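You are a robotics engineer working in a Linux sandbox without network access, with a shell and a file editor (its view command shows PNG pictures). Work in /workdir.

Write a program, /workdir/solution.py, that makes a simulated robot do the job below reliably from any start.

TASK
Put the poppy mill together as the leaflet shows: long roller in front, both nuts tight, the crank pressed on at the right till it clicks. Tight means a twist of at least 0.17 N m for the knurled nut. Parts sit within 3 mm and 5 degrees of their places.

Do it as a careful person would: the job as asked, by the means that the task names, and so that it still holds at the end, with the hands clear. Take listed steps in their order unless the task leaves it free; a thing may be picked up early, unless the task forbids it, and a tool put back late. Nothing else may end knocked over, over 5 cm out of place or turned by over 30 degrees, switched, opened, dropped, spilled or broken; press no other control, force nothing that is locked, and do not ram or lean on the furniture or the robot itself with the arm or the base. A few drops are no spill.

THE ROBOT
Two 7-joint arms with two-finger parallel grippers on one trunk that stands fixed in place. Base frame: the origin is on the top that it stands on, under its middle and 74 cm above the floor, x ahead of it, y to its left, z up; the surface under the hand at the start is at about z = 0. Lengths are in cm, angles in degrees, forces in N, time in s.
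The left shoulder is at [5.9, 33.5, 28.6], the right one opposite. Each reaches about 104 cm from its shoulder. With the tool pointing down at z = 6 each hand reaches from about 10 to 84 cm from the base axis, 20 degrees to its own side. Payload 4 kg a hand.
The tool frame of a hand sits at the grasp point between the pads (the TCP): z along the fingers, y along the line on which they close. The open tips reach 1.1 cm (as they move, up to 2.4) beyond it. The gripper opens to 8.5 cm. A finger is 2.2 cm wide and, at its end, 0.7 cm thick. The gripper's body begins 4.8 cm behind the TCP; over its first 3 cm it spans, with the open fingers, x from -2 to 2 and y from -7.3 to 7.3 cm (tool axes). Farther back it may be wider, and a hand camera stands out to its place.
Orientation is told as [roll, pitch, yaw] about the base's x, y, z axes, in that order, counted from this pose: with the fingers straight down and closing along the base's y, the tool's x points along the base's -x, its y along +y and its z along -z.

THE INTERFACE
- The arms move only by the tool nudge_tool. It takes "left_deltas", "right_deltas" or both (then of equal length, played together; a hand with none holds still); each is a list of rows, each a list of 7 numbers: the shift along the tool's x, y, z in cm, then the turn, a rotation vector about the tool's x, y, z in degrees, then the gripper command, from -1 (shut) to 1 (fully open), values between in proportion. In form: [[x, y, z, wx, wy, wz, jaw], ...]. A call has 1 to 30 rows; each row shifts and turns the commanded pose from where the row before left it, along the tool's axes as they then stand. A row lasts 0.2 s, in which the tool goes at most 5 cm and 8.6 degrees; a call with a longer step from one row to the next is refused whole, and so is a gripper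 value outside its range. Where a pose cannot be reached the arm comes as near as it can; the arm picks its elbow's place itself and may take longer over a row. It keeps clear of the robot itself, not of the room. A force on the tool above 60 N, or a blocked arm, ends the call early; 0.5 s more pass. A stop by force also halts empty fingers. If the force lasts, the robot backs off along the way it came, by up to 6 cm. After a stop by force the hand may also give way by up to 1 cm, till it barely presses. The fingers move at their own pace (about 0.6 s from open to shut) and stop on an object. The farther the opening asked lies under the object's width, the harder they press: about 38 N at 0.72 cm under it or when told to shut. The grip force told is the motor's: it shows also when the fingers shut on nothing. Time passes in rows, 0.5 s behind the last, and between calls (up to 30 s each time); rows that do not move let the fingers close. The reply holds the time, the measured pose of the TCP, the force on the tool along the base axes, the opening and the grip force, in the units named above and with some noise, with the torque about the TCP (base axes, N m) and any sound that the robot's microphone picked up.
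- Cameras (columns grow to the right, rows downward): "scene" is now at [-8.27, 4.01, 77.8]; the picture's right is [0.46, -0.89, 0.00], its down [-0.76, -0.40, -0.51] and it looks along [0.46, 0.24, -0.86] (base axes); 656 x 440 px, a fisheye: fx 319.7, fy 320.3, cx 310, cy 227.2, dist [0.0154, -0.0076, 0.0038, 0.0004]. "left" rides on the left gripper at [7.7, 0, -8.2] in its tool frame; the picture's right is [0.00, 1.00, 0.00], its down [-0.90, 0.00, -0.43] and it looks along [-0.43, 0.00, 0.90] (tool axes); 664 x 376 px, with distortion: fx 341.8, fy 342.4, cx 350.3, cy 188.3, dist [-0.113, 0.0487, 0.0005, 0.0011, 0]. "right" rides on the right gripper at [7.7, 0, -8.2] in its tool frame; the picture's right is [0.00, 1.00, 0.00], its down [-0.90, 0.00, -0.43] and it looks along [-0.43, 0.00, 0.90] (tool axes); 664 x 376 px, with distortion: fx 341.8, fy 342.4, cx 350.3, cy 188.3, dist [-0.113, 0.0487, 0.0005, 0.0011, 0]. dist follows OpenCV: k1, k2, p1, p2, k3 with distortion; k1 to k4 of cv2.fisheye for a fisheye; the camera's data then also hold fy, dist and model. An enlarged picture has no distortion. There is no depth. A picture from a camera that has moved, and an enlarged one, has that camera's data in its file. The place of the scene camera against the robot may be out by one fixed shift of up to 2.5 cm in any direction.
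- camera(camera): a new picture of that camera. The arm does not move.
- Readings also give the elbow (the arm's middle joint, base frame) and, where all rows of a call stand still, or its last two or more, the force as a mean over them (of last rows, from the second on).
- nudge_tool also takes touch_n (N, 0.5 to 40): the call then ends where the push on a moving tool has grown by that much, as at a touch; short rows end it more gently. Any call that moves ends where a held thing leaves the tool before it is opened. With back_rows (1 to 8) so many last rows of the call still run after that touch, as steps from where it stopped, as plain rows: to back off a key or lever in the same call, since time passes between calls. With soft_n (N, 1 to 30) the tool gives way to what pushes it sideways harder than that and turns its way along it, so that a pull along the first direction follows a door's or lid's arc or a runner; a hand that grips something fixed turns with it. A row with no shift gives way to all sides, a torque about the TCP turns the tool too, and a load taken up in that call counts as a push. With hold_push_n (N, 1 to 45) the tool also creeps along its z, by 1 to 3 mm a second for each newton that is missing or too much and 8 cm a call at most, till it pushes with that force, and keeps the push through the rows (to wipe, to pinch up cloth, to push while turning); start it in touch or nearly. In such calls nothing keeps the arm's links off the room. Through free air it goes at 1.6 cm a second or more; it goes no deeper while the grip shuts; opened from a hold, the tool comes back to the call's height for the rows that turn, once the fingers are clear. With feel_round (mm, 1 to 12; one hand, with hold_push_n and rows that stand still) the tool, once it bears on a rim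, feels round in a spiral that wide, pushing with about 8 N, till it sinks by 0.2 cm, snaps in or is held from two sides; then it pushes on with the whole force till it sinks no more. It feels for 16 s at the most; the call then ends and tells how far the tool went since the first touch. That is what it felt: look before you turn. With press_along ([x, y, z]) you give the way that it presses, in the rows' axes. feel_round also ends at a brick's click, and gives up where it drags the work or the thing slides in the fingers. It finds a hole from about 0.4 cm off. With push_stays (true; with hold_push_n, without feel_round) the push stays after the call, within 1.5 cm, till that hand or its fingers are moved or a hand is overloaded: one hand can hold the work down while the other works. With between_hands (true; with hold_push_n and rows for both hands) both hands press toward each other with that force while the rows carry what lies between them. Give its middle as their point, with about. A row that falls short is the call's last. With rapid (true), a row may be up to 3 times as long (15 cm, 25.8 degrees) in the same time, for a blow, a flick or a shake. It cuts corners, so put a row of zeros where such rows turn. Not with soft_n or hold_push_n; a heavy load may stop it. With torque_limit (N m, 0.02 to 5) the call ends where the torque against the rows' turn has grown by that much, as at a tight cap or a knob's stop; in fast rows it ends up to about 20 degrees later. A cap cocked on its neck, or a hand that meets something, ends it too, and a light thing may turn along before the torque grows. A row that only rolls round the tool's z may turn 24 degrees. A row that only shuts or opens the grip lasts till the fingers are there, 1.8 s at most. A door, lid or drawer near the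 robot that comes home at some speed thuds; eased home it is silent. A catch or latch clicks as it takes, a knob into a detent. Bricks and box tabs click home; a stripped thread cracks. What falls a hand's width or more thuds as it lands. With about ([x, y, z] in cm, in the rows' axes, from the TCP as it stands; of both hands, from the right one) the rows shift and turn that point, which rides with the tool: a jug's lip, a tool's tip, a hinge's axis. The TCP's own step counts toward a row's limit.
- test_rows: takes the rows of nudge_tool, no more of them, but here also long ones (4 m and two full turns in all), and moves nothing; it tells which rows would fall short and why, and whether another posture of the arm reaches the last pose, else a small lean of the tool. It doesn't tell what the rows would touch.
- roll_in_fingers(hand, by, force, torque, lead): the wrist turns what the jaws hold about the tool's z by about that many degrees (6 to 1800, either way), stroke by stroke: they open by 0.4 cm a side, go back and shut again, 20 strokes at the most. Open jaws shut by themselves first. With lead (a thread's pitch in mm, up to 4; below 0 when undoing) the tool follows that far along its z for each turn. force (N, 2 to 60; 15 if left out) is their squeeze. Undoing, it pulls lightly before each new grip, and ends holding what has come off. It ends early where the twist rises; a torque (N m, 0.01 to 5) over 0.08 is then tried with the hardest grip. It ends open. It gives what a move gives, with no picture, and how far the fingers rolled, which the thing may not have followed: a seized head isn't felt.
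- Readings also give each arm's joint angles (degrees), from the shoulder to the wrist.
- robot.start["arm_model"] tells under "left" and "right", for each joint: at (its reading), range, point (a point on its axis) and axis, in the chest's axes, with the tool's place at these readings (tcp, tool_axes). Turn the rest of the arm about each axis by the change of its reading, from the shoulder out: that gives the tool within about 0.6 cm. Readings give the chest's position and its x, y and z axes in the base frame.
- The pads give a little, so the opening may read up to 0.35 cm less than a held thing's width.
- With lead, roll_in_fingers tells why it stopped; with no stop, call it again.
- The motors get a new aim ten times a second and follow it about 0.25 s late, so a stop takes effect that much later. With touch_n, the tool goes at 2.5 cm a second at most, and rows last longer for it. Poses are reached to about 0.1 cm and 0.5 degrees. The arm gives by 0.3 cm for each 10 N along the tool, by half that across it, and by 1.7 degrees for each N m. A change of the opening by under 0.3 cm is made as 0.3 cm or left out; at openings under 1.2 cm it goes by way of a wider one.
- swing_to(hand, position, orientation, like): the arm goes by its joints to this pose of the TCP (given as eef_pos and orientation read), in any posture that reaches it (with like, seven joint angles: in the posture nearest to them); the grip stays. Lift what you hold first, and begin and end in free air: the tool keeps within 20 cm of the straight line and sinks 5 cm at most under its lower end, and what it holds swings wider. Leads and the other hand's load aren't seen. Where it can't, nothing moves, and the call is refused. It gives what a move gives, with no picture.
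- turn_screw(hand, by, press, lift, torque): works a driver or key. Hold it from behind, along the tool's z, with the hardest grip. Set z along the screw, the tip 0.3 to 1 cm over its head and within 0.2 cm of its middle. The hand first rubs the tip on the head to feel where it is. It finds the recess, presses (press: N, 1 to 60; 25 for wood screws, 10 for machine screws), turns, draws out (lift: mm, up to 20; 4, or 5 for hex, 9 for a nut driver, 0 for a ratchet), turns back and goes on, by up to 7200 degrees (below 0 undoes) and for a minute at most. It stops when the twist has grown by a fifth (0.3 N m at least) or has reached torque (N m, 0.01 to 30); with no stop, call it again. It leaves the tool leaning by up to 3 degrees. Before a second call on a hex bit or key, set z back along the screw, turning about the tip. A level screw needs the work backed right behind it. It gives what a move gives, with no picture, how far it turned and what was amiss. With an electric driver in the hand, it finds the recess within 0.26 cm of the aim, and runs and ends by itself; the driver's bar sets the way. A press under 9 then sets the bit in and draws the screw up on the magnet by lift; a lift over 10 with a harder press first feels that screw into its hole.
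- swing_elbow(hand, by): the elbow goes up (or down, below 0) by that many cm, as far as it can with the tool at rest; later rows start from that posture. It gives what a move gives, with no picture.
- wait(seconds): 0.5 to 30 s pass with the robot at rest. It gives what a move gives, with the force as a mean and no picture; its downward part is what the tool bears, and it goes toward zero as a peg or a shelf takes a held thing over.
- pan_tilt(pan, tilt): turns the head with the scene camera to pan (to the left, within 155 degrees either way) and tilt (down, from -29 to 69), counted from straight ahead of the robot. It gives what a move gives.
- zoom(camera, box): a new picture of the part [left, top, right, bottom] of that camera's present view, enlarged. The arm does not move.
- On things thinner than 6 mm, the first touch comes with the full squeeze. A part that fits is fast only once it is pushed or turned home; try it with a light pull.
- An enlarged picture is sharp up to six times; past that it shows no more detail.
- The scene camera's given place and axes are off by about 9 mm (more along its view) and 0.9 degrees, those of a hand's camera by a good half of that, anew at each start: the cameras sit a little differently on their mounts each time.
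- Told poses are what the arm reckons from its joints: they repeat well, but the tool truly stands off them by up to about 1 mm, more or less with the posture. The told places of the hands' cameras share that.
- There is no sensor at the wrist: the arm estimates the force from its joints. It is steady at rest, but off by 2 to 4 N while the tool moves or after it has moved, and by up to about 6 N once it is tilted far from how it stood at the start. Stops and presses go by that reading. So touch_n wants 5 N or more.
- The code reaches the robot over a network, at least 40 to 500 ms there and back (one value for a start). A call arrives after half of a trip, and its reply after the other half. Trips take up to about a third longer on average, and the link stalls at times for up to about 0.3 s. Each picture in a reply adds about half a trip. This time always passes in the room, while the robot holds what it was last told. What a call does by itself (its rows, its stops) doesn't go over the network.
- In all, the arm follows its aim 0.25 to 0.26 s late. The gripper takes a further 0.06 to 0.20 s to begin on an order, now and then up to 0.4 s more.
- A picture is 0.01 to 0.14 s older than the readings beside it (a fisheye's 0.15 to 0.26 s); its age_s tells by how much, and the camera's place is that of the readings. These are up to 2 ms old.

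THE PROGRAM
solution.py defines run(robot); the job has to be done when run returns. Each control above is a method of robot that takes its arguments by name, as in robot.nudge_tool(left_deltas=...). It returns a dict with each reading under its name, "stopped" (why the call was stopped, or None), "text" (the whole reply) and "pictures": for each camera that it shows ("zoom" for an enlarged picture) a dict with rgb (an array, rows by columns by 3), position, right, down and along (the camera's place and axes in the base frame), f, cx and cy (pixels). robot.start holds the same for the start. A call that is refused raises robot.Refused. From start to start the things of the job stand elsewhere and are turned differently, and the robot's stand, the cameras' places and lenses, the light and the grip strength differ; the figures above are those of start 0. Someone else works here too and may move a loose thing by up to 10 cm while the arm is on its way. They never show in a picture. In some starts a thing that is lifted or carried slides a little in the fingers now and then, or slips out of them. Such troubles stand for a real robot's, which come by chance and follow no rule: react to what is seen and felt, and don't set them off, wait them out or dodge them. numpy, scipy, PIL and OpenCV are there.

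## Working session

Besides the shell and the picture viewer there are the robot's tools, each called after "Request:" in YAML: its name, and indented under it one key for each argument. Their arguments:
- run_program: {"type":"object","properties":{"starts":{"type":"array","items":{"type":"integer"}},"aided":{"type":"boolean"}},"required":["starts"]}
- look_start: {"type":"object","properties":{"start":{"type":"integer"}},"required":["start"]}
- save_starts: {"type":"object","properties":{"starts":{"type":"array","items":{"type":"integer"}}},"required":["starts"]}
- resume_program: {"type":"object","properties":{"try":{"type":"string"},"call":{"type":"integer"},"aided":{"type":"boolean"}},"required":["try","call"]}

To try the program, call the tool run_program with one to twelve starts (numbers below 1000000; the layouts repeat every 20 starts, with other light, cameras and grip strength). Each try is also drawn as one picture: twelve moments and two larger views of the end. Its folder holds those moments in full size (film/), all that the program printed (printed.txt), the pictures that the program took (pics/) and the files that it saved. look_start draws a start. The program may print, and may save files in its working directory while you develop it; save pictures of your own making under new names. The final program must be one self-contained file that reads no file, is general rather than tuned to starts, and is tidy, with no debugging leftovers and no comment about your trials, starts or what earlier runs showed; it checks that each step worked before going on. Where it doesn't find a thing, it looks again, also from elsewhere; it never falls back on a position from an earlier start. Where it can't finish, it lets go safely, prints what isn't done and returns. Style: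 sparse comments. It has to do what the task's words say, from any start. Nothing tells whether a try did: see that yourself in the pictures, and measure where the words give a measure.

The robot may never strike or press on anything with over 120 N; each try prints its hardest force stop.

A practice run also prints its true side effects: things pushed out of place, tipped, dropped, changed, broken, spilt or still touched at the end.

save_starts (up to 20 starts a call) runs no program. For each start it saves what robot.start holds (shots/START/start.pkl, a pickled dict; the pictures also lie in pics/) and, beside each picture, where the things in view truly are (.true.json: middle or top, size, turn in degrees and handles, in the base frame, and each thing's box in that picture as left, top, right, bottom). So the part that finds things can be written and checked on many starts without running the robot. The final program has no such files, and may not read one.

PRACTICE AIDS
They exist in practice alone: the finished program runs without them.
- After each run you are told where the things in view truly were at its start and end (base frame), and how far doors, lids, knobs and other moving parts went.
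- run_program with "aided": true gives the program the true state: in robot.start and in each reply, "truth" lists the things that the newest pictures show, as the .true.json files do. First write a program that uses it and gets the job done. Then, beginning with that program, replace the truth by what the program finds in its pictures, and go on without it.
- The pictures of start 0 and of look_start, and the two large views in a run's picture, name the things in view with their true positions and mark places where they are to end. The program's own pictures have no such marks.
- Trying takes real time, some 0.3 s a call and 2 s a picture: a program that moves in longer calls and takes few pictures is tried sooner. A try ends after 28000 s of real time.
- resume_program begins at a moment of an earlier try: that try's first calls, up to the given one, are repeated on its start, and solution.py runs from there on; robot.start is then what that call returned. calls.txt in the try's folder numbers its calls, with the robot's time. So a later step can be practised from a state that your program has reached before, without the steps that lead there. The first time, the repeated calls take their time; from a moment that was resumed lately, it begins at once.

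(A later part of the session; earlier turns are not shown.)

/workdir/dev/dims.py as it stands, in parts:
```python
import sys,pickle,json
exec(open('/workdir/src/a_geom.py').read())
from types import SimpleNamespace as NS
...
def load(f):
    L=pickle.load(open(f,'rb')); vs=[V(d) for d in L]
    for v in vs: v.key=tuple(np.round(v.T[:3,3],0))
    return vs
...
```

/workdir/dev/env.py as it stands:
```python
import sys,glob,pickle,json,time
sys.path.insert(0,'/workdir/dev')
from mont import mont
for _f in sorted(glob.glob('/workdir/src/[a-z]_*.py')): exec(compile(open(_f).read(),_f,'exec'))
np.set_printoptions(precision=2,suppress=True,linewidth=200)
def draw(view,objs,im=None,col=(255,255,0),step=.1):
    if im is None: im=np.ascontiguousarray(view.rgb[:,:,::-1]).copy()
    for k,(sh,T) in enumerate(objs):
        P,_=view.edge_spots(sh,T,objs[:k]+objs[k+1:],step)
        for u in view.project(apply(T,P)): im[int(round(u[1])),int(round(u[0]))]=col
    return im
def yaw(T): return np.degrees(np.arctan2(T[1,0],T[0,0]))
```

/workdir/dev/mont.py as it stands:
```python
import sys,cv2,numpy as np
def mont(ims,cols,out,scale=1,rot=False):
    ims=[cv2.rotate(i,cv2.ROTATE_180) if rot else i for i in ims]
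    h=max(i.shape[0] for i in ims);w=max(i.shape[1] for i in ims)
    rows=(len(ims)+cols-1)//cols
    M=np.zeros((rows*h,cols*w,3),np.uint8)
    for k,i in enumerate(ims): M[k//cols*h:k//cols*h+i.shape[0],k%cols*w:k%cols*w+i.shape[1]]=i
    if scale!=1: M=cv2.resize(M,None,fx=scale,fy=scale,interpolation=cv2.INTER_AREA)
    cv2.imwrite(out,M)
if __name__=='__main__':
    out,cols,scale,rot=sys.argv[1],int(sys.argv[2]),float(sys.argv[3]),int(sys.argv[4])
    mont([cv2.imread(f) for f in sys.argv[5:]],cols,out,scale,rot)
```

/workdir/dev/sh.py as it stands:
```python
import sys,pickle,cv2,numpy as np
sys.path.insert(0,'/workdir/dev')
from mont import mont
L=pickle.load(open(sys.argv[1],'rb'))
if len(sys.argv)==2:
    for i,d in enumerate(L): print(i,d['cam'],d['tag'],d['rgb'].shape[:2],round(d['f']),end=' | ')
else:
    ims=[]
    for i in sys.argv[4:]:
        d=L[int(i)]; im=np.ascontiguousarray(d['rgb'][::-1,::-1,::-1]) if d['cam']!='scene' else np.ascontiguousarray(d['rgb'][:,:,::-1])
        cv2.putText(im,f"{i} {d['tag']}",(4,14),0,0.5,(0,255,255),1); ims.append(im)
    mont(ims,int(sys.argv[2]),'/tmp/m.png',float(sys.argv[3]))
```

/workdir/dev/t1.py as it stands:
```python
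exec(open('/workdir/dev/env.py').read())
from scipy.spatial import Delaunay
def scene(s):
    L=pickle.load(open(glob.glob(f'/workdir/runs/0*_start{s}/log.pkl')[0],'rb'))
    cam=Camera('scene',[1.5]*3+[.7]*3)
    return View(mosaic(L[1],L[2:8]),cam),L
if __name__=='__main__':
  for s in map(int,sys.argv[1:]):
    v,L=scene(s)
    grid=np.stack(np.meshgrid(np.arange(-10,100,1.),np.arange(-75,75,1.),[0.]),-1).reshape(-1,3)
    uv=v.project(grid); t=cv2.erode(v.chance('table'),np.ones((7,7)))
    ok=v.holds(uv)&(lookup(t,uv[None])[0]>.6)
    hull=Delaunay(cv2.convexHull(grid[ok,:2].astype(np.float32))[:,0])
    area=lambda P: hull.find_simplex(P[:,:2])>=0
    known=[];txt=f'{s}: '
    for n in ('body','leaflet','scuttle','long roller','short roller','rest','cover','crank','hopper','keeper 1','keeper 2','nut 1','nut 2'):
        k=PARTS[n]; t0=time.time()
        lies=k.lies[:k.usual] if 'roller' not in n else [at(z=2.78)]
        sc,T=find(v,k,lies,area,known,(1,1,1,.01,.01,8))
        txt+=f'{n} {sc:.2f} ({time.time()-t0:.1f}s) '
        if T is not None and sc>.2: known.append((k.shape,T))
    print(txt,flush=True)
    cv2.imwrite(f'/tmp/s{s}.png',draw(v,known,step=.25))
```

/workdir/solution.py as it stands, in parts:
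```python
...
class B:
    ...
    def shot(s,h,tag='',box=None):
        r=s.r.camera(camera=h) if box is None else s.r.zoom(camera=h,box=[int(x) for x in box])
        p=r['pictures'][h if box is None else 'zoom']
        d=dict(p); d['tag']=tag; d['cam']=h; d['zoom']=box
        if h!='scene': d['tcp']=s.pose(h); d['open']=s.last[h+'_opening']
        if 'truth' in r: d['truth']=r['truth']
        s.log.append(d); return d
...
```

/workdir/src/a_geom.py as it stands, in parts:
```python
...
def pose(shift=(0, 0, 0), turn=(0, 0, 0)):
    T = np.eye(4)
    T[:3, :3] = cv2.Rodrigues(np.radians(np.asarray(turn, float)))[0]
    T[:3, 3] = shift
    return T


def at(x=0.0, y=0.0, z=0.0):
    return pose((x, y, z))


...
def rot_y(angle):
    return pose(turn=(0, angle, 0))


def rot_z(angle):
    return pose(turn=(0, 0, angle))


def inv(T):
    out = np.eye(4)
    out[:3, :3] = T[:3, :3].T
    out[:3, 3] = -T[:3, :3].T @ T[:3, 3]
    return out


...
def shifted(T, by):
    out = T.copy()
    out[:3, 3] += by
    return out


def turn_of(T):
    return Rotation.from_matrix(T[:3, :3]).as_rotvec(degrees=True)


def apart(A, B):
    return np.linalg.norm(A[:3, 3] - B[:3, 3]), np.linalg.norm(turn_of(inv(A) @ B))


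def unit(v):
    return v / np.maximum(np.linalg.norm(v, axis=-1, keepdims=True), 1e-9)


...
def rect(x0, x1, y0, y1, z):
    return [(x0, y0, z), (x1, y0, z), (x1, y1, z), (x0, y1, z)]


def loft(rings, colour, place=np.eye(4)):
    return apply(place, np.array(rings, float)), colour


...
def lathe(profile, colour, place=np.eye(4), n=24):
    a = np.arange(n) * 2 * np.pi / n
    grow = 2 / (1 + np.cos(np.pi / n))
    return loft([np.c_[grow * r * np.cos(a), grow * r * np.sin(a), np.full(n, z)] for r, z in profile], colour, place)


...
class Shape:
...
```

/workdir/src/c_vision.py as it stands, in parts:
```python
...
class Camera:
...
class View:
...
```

View /tmp/m.png

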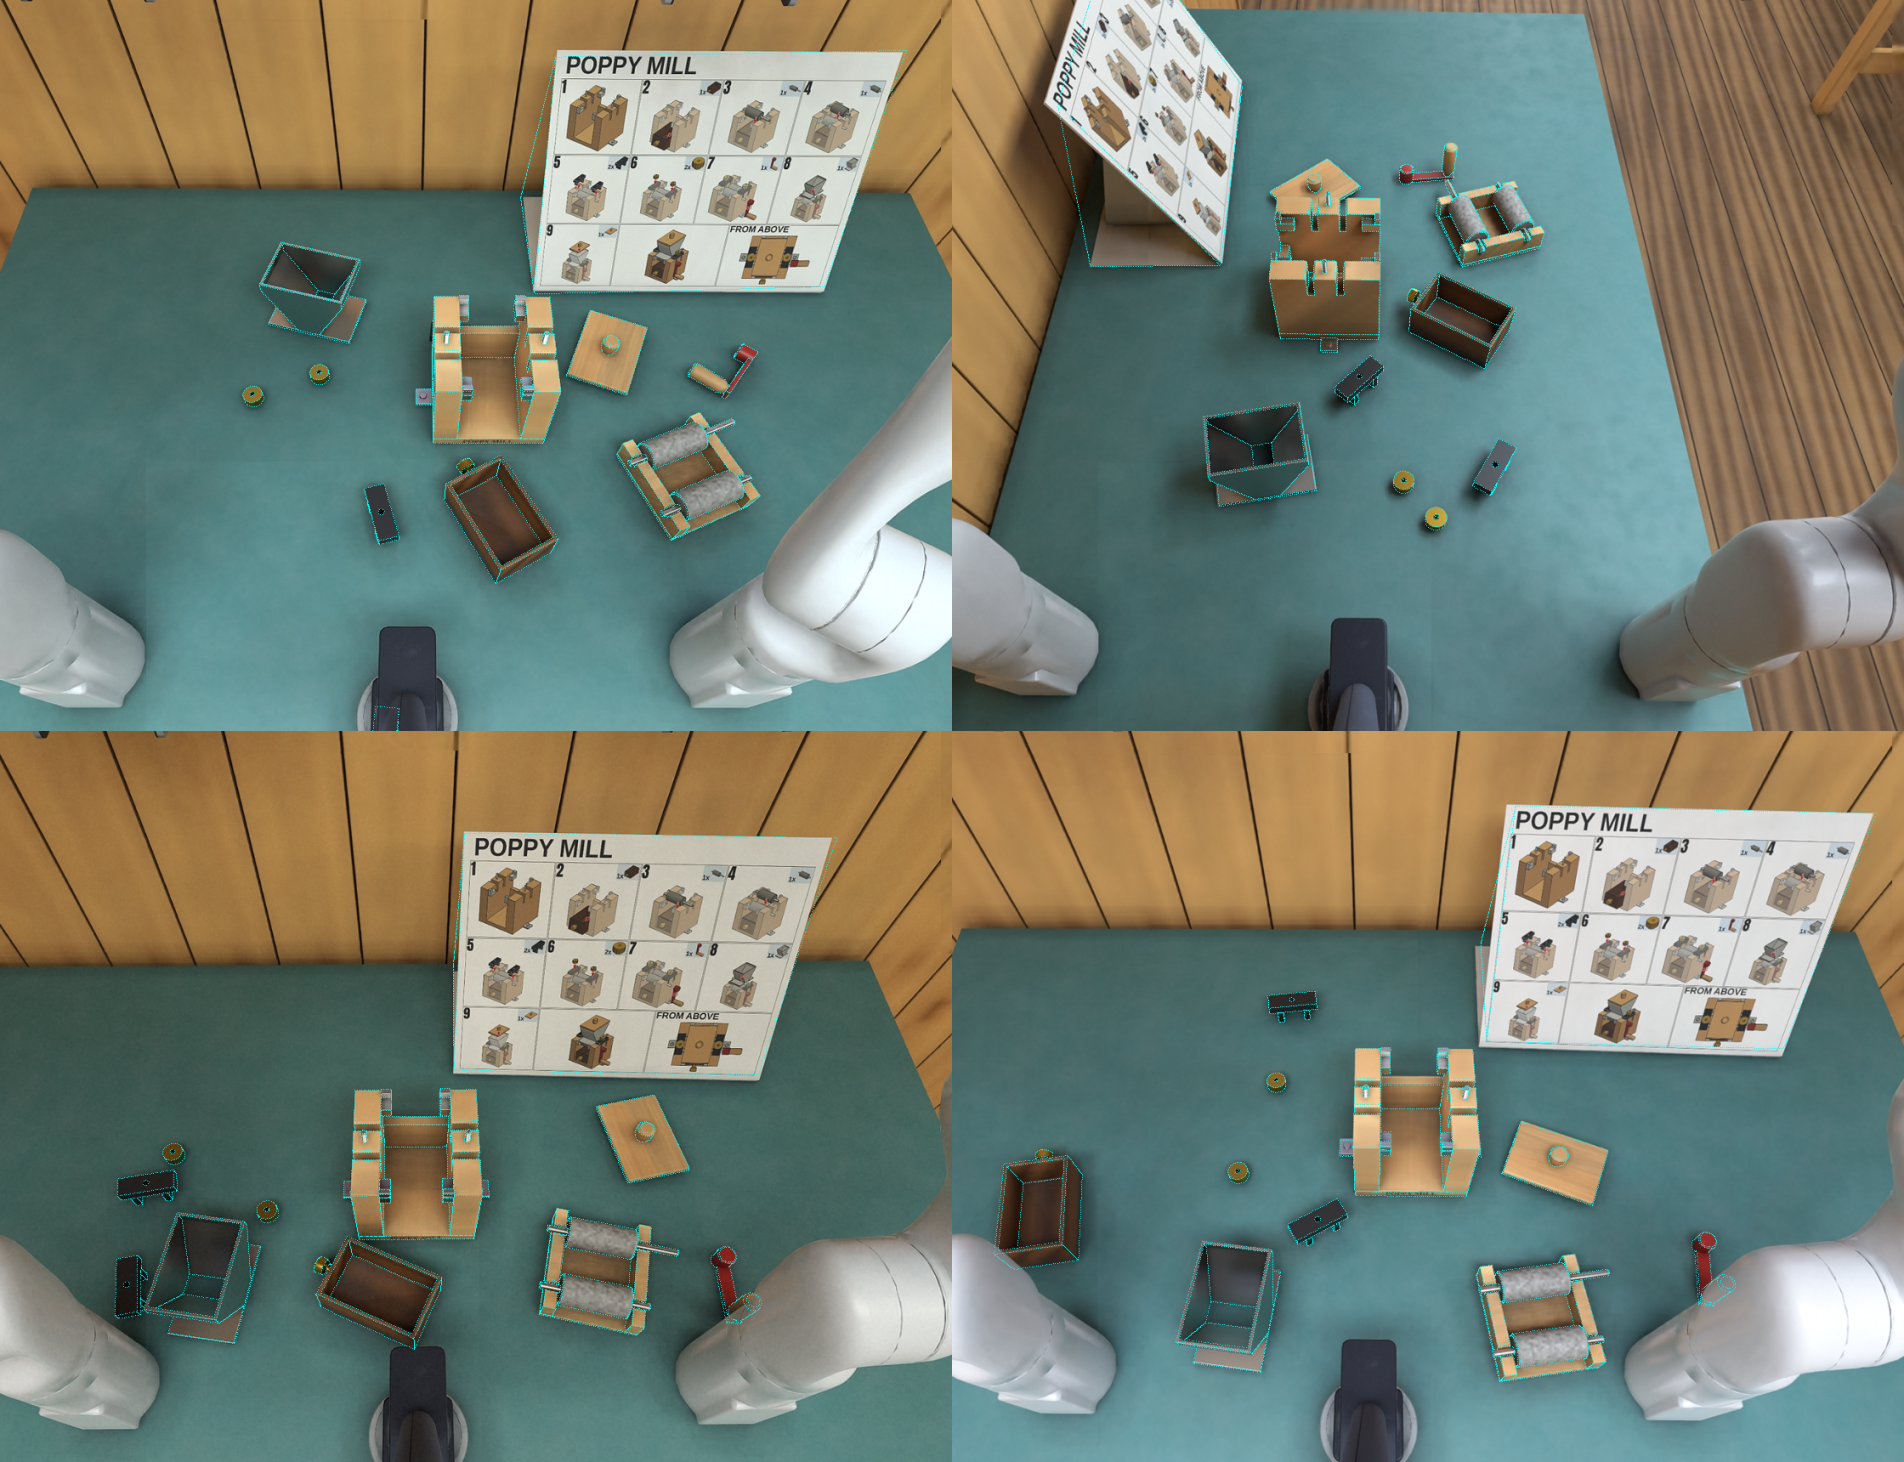

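View /workdir/runs/010_start115/film.png

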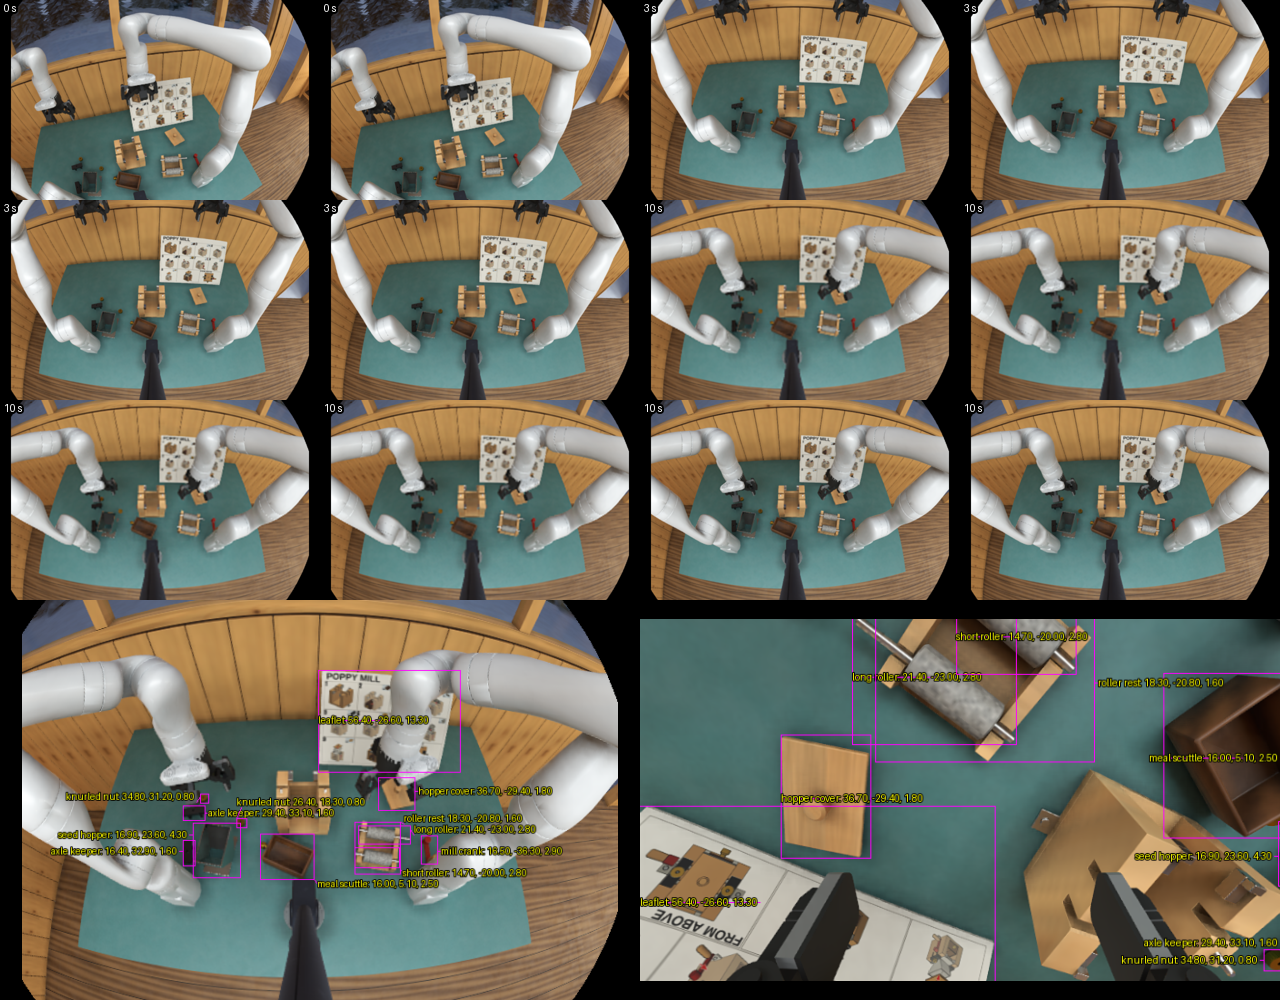

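```bash
cd /workdir; cat > src/d_arm.py <<'E'


# ---------------------------------------------------------------- the arms

UPPER_ARM, FOREARM, WRIST = 42.08, 31.43, 30.95
Z = np.array([0.0, 0.0, 1.0])
DOWN = rot_y(180)
LENS, LENS_AXIS = np.array([7.7, 0, -8.2]), np.array([-0.43, 0, 0.903])


class Trouble(Exception):
    """A step didn't go as it should."""


def dot(a, b):
    return np.sum(a * b, -1)


def angle_about(axis, a, b):
    return np.degrees(np.arctan2(dot(np.cross(a, b), axis), dot(a, b)))


def line(A, B, step=1.5, turn=6.0):
    """Poses on the straight way from A to B, without A."""
    distance, angle = apart(A, B)
    n = int(max(distance / step, angle / turn)) + 1
    return [shifted(A @ pose(turn=turn_of(inv(A) @ B) * k / n), (B[:3, 3] - A[:3, 3]) * k / n) for k in range(1, n + 1)]


class Arm:
    def __init__(self, robot, side):
        self.robot, self.side = robot, side
        joints = robot.start["arm_model"][side]["point"]
        self.shoulder = np.array([joints[0][0], joints[0][1], joints[1][2]]) + robot.start["chest position"]
        self.camera = Camera(side, [0.5] * 3 + [0.5] * 3)
        self.asked, self.held, self.hold = 8.5, None, None
        self.read(robot.start)

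    def read(self, reply):
        value = {key: np.array(reply[f"{self.side}_{key}"], float)
                 for key in ("eef_pos", "orientation", "opening", "ft_force", "elbow")}
        self.T = at(*value["eef_pos"])
        self.T[:3, :3] = Rotation.from_euler("xyz", value["orientation"], degrees=True).as_matrix() @ DOWN[:3, :3]
        self.opening, self.force, self.elbow = float(value["opening"]), value["ft_force"], value["elbow"]
        return reply

    def links(self, wrist, tool):
        """With the elbow up: its place, the wrist's axis, and how far the joints are from their limits."""
        span = wrist - self.shoulder
        reach = np.linalg.norm(span, axis=-1)
        out = unit(span)
        across = unit(np.cross(Z, out))
        foot = ((UPPER_ARM ** 2 - FOREARM ** 2 + reach ** 2) / (2 * reach))[..., None]
        elbow = self.shoulder + out * foot + np.cross(out, across) * np.sqrt(np.maximum(UPPER_ARM ** 2 - foot ** 2, 0))
        fore = unit(wrist - elbow)
        hinge = unit(np.cross(fore, tool))
        bend = np.degrees(np.arccos(np.clip(dot(fore, tool), -1, 1)))
        room = np.min([3 * (reach - 25.5), 4 * (72.5 - reach), 114 - bend, bend - 8, 150 - np.abs(angle_about(fore, across, hinge)),
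                       3 * (np.hypot(span[..., 0], span[..., 1]) - 15)], axis=0)
        return elbow, hinge, room

    def posture(self, T):
        """Elbow, wrist, the hand's roll and the room left to the joints' limits, for one pose or many."""
        tool = T[..., :3, 2]
        wrist = T[..., :3, 3] - WRIST * tool
        elbow, hinge, room = self.links(wrist, tool)
        roll = angle_about(tool, hinge, T[..., :3, 1]) % 360
        return elbow, wrist, roll, np.minimum(room, 168 - np.abs(roll - 180))

    def settings(self, T):
        _, wrist, roll, _ = self.posture(T)
        x, y, _ = wrist - self.shoulder
        return np.r_[np.arctan2(y, x), np.hypot(x, y), wrist[2], T[:3, 2], roll]

    def pose_for(self, s):
        s = np.asarray(s)
        wrist = np.stack([self.shoulder[0] + s[..., 1] * np.cos(s[..., 0]),
                          self.shoulder[1] + s[..., 1] * np.sin(s[..., 0]), s[..., 2]], -1)
        tool, roll = unit(s[..., 3:6]), np.radians(s[..., 6:])
        hinge = self.links(wrist, tool)[1]
        y = hinge * np.cos(roll) + np.cross(tool, hinge) * np.sin(roll)
        T = np.zeros(s.shape[:-1] + (4, 4))
        T[..., :3, :] = np.stack([np.cross(y, tool), y, tool, wrist + WRIST * tool], -1)
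        T[..., 3, 3] = 1
        return T

    def sweep(self, A, B, step=3.0, turn=7.0):
        """Poses from A to B round the shoulder, so that the last joint keeps off its stop."""
        a, b = self.settings(A), self.settings(B)
        fine = self.pose_for(np.linspace(a, b, 200))
        moved = np.linalg.norm(np.diff(fine[:, :3, 3], axis=0), axis=1)
        turned = np.degrees(Rotation.from_matrix(fine[:-1, :3, :3].transpose(0, 2, 1) @ fine[1:, :3, :3]).magnitude())
        effort = np.r_[0, np.cumsum(np.maximum(moved / step, turned / turn) + 1e-9)]
        marks = np.linspace(0, effort[-1], int(effort[-1]) + 2)[1:]
        return list(self.pose_for(a + np.interp(marks, effort, np.linspace(0, 1, 200))[:, None] * (b - a)))

    def rows(self, path):
        jaw = float(np.clip(self.asked / 4.26 - 1, -1, 1))
        steps = [inv(A) @ B for A, B in zip([self.T] + path, path)]
        return [[*map(float, D[:3, 3]), *map(float, turn_of(D)), jaw] for D in steps]

    def nudge(self, rows, **options):
        return self.read(self.robot.nudge_tool(**{f"{self.side}_deltas": rows}, **options))

    def can_follow(self, path):
        keep = np.unique(np.linspace(-1, len(path) - 1, 29).astype(int)[1:].clip(0))
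        try:
            reply = self.robot.test_rows(**{f"{self.side}_deltas": self.rows([path[k] for k in keep])})
        except self.robot.Refused:
            return False
        self.why = reply["text"]
        return not any("fall short" in key for key in reply)
E
cat > dev/e6.py <<'E'
import pickle
def follow(a,path,**kw):
    for i in range(0,len(path),28):
        r=a.nudge(a.rows(path[i:i+28]),**kw)
        if r['stopped']: print('STOP',r['stopped']); break
    e=a.posture(a.T)
    print(a.side,'miss',np.round(apart(a.T,path[-1]),2),'elbow off',np.round(a.elbow-e[0],1),'roll',round(float(e[2])),'room',round(float(e[3])),r[a.side+'_joint angles'])
    return r
def run(robot):
    try: print('read',len(open('/workdir/src/a_geom.py').read()))
    except Exception as e: print('no read',e)
    L,R=Arm(robot,'left'),Arm(robot,'right'); log=[]
    def shot(a,tag):
        d=dict(robot.zoom(camera=a.side,box=[0,0,664,376])['pictures']['zoom']); d.update(tag=tag,cam=a.side,tool=a.T.copy(),open=a.opening,zoom=1); log.append(d)
    follow(L,L.sweep(L.T,at(30,45,40)@DOWN))
    for roll_yaw in (0,):
        follow(R,R.sweep(R.T,at(35,-15,30)@rot_z(195)@rot_y(-40)@DOWN)); shot(R,'post')
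        follow(R,R.sweep(R.T,at(22,-22,14)@rot_z(135)@rot_y(-50)@DOWN)); shot(R,'post2')
        follow(R,R.sweep(R.T,at(35,5,30)@rot_z(135)@rot_y(-45)@DOWN)); shot(R,'left base')
    follow(R,R.sweep(R.T,at(36,-36,25)@rot_z(180)@DOWN))
    # near own base
    for az in (-45,0,45):
      for yaw in (90,180,270):
        s=f'az {az} yaw {yaw}: '
        for tilt in (0,15,30,45,60):
            best=None
            for d in (26,22,19,16,14,12,10,8):
                T=at(*R.shoulder[:2])@rot_z(az)@at(d,0,3.5)@rot_y(tilt)@rot_z(yaw)@DOWN
                pre=T@at(z=-8)
                if R.can_follow(R.sweep(R.T,pre)+line(pre,T)): best=d; room=R.posture(T)[3]
                else: break
            s+=f'{tilt}:{best}({room if best else 0:.0f}) '
        print(s, R.why[-260:].replace('\n',' ') if az==0 else '')
    follow(R,R.sweep(R.T,at(30,-10,25)@rot_z(180)@DOWN))
    for az in (-90,-45,0):
      for yaw in (90,180,270):
        s=f'post az {az} yaw {yaw}: '
        for tilt in (0,20,40):
            best=None
            for d in (20,17,14,12,10,8,6):
                T=rot_z(az)@at(d,0,3.5)@rot_y(tilt)@rot_z(yaw)@DOWN
                pre=T@at(z=-8)
                if R.can_follow(R.sweep(R.T,pre)+line(pre,T)): best=d; room=R.posture(T)[3]
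                else: break
            s+=f'{tilt}:{best}({room if best else 0:.0f}) '
        print(s, R.why[-200:].replace('\n',' ') if az==0 else '')
    pickle.dump(log,open('log.pkl','wb'))
E
cat src/*.py dev/e6.py > solution.py
```

```text
(no output)
```

Request:
run_program:
  starts: [0]

```text
start 0: the program ran to its end; ended at 50 s after 356 calls; force stops 0; side effects: none; picture: runs/011_start0/film.png
truly, at the start (base frame, cm): meal scuttle middle [21.8, 5.5, 2.5], turned -119.0 degrees; long roller middle [22.6, -11.0, 2.8], turned 31.0 degrees; short roller middle [15.8, -13.5, 2.8], turned 31.0 degrees; axle keeper middle [39.7, 40.9, 1.6], turned 66.0 degrees; axle keeper middle [30.0, 18.5, 1.6], turned 6.0 degrees; seed hopper middle [60.6, 8.2, 4.3], turned 101.0 degrees; hopper cover middle [35.5, -21.4, 1.8], turned -171.0 degrees; knurled nut middle [41.7, 20.8, 0.8], turned -78.0 degrees; knurled nut middle [43.4, 27.5, 0.8], turned 173.0 degrees; mill crank middle [24.9, -29.5, 1.1], turned -75.0 degrees; leaflet middle [66.0, -32.7, 13.3], turned -87.0 degrees; roller rest middle [18.9, -11.6, 1.6], turned -59.0 degrees
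truly, at the end (base frame, cm): meal scuttle middle [21.8, 5.5, 2.5], turned -119.0 degrees; long roller middle [22.6, -11.0, 2.8], turned 31.0 degrees; short roller middle [15.8, -13.5, 2.8], turned 31.0 degrees; axle keeper middle [39.7, 40.9, 1.6], turned 66.0 degrees; axle keeper middle [30.0, 18.5, 1.6], turned 6.0 degrees; seed hopper middle [60.6, 8.2, 4.3], turned 101.0 degrees; hopper cover middle [35.5, -21.4, 1.8], turned -171.0 degrees; knurled nut middle [41.7, 20.8, 0.8], turned -78.0 degrees; knurled nut middle [43.4, 27.5, 0.8], turned 173.0 degrees; mill crank middle [24.9, -29.5, 1.1], turned -75.0 degrees; roller rest middle [18.9, -11.6, 1.6], turned -59.0 degrees
0.08] elbow off [-1.   2.2 -0.1] roll 191 room 3 [32.9, 34.2, 13.1, 74.2, -10.9, 112.3, -4.9]
right miss [0.07 0.25] elbow off [ 1.4  6.9 -0.8] roll 191 room 24 [8.0, 35.2, 25.0, 128.8, -35.4, 73.3, 1.6]
right miss [0.19 0.63] elbow off [-1.5  3.2 -0.3] roll 241 room 29 [38.1, 31.0, 17.7, 84.0, -48.7, 90.6, -55.4]
right miss [0.3  0.57] elbow off [0.  0.4 0. ] roll 174 room 45 [19.5, 2.6, 27.4, 115.9, -1.8, 61.8, 8.4]
az -45 yaw 90: 0:26(2) 15:16(-3) 30:12(6) 45:10(20) 60:10(38)  
az -45 yaw 180: 0:26(2) 15:16(-3) 30:8(-6) 45:8(14) 60:8(32)  
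az -45 yaw 270: 0:26(2) 15:16(-3) 30:12(6) 45:10(20) 60:10(38)  
az 0 yaw 90: 0:26(2) 15:16(-3) 30:12(6) 45:10(20) 60:10(38)  right hand would fall short: row 22 (row 22: the arm would meet the robot's body; short by 1.3 cm and 0.0 degrees; no clear posture reaches the last pose from here; it does with the tool turned by [-11.0, 21.0, 18.0] degrees about the base axes)
az 0 yaw 180: 0:26(2) 15:16(-3) 30:8(-6) 45:8(14) 60:8(32)  every row is in reach
az 0 yaw 270: 0:26(2) 15:16(-3) 30:12(6) 45:10(20) 60:10(38)  right hand would fall short: row 22 (row 22: the arm would meet the robot's body; short by 1.3 cm and 0.0 degrees; no clear posture reaches the last pose from here; it does with the tool turned by [0.0, 30.0, 0.0] degrees about the base axes)
az 45 yaw 90: 0:26(2) 15:16(-3) 30:12(6) 45:10(20) 60:10(38)  
az 45 yaw 180: 0:26(2) 15:16(-3) 30:8(-6) 45:8(14) 60:8(32)  
az 45 yaw 270: 0:26(2) 15:16(-3) 30:12(6) 45:10(20) 60:10(38)  
right miss [0.13 0.1 ] elbow off [ 0.1 -0.2 -0. ] roll 224 room 51 [47.8, 7.1, 4.5, 110.2, -0.6, 62.7, -43.1]
post az -90 yaw 90: 0:None(0) 20:None(0) 40:None(0)  
post az -90 yaw 180: 0:None(0) 20:None(0) 40:None(0)  
post az -90 yaw 270: 0:None(0) 20:None(0) 40:None(0)  
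post az -45 yaw 90: 0:None(0) 20:None(0) 40:None(0)  
post az -45 yaw 180: 0:None(0) 20:None(0) 40:None(0)  
post az -45 yaw 270: 0:None(0) 20:None(0) 40:None(0)  
post az 0 yaw 90: 0:12(-2) 20:12(27) 40:8(42)  0: the arm would meet the robot's body; short by 1.3 cm and 0.0 degrees; no clear posture reaches the last pose from here; it does with the tool turned by [0.0, 30.0, 0.0] degrees about the base axes)
post az 0 yaw 180: 0:8(11) 20:6(23) 40:6(39)  every row is in reach
post az 0 yaw 270: 0:12(12) 20:12(27) 40:8(42)  0: the arm would meet the robot's body; short by 1.3 cm and 0.0 degrees; no clear posture reaches the last pose from here; it does with the tool turned by [0.0, 30.0, 0.0] degrees about the base axes)
```

```bash
cd /workdir; head -4 runs/011_start0/printed.txt; python3 dev/sh.py runs/011_start0/log.pkl 2 1.3 0 1 2
```

```text
read 5948
left miss [0.07 0.3 ] elbow off [-0. -0.  0.] roll 27 room 15 [-33.9, -6.2, -5.8, 95.2, -0.9, 90.8, -151.8]
right miss [0.03 0.08] elbow off [-1.   2.2 -0.1] roll 191 room 3 [32.9, 34.2, 13.1, 74.2, -10.9, 112.3, -4.9]
right miss [0.07 0.25] elbow off [ 1.4  6.9 -0.8] roll 191 room 24 [8.0, 35.2, 25.0, 128.8, -35.4, 73.3, 1.6]
```

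View /tmp/m.png

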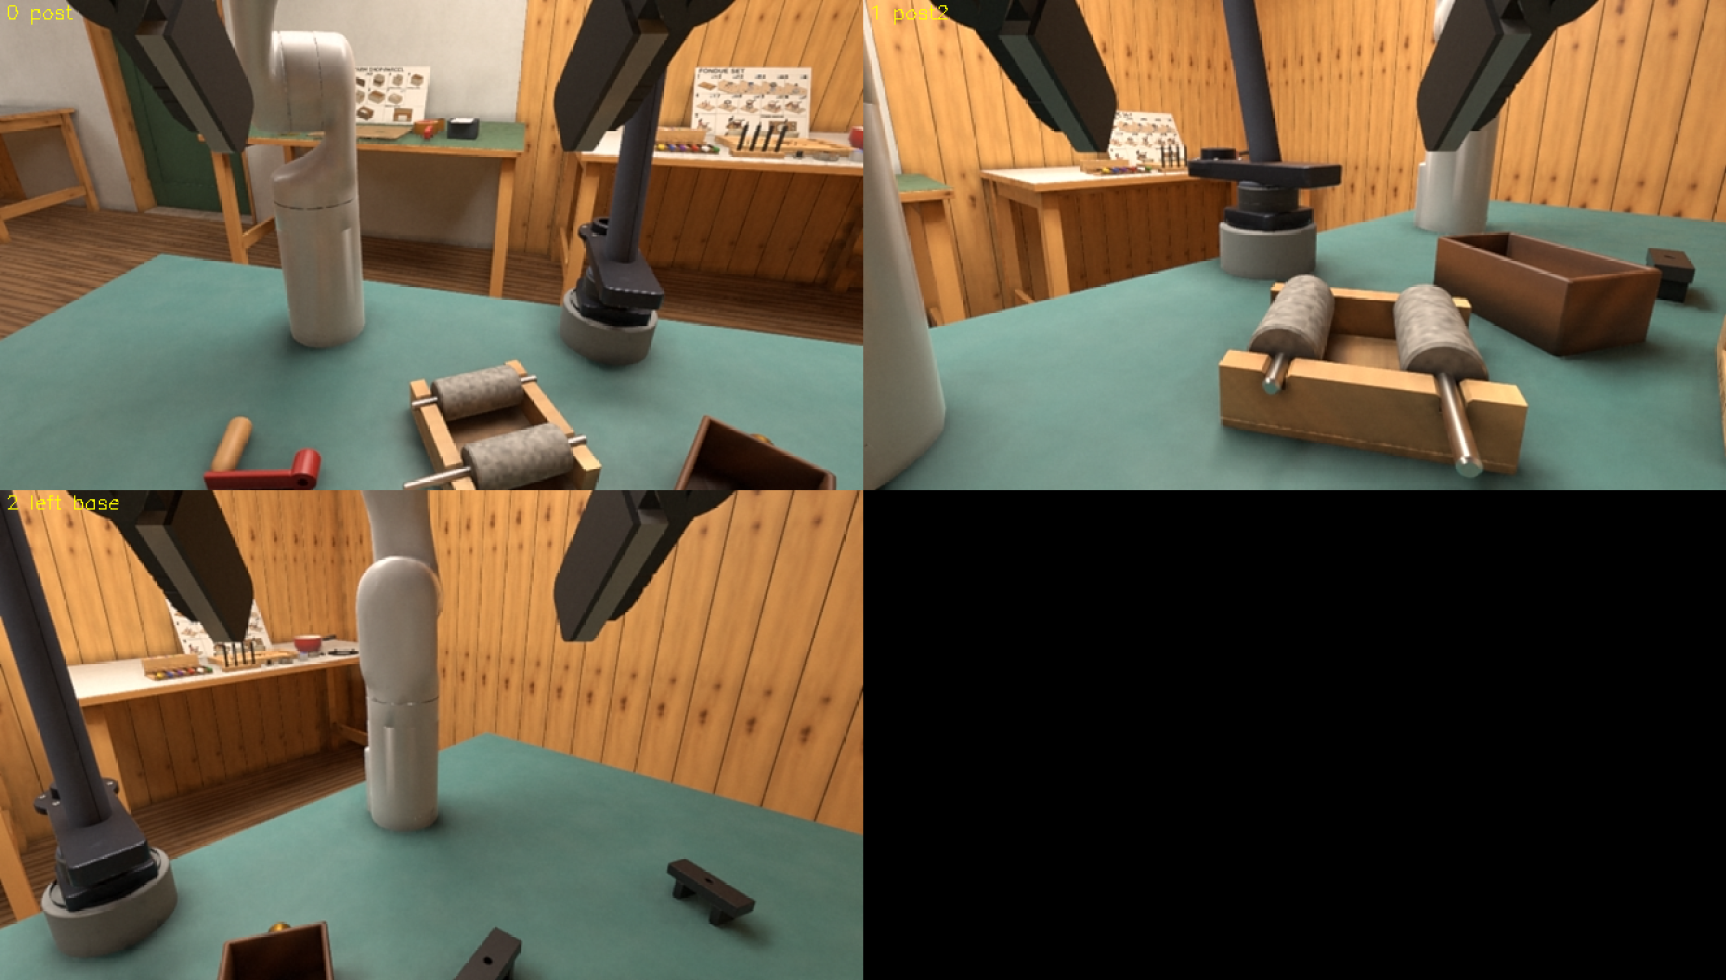

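```bash
cd /workdir; cat > /tmp/v.py <<'E'
exec(open('/workdir/dev/t1.py').read().split("if __name__")[0])
L=pickle.load(open('runs/011_start0/log.pkl','rb'))
S=Shape([lathe([(4.7,0),(4.7,4.6)],'black'),box((-3.3,3.3),(-3.3,3.3),(4.6,8.4),'black'),box((-9,8),(-2.8,2.8),(8.4,10.2),'black'),
 loft([rect(-1.7,1.7,-1.7,1.7,10.2),rect(-9.5,-6,-1.7,1.7,60)],'black')]+[lathe([(4.7,0),(4.7,33)],'black',at(6,y)) for y in (33,-33)])
ims=[]
for d in L:
    v=View(d,Camera('r',[1]*6)); ims.append(draw(v,[(S,np.eye(4))],step=.2)[::-1,::-1])
v,_=scene(100); ims.append(draw(v,[(S,np.eye(4))],step=.2)[780:1157,480:1144])
mont(ims,2,'/tmp/m.png',1.3)
E
python3 /tmp/v.py
```

```text
(no output)
```

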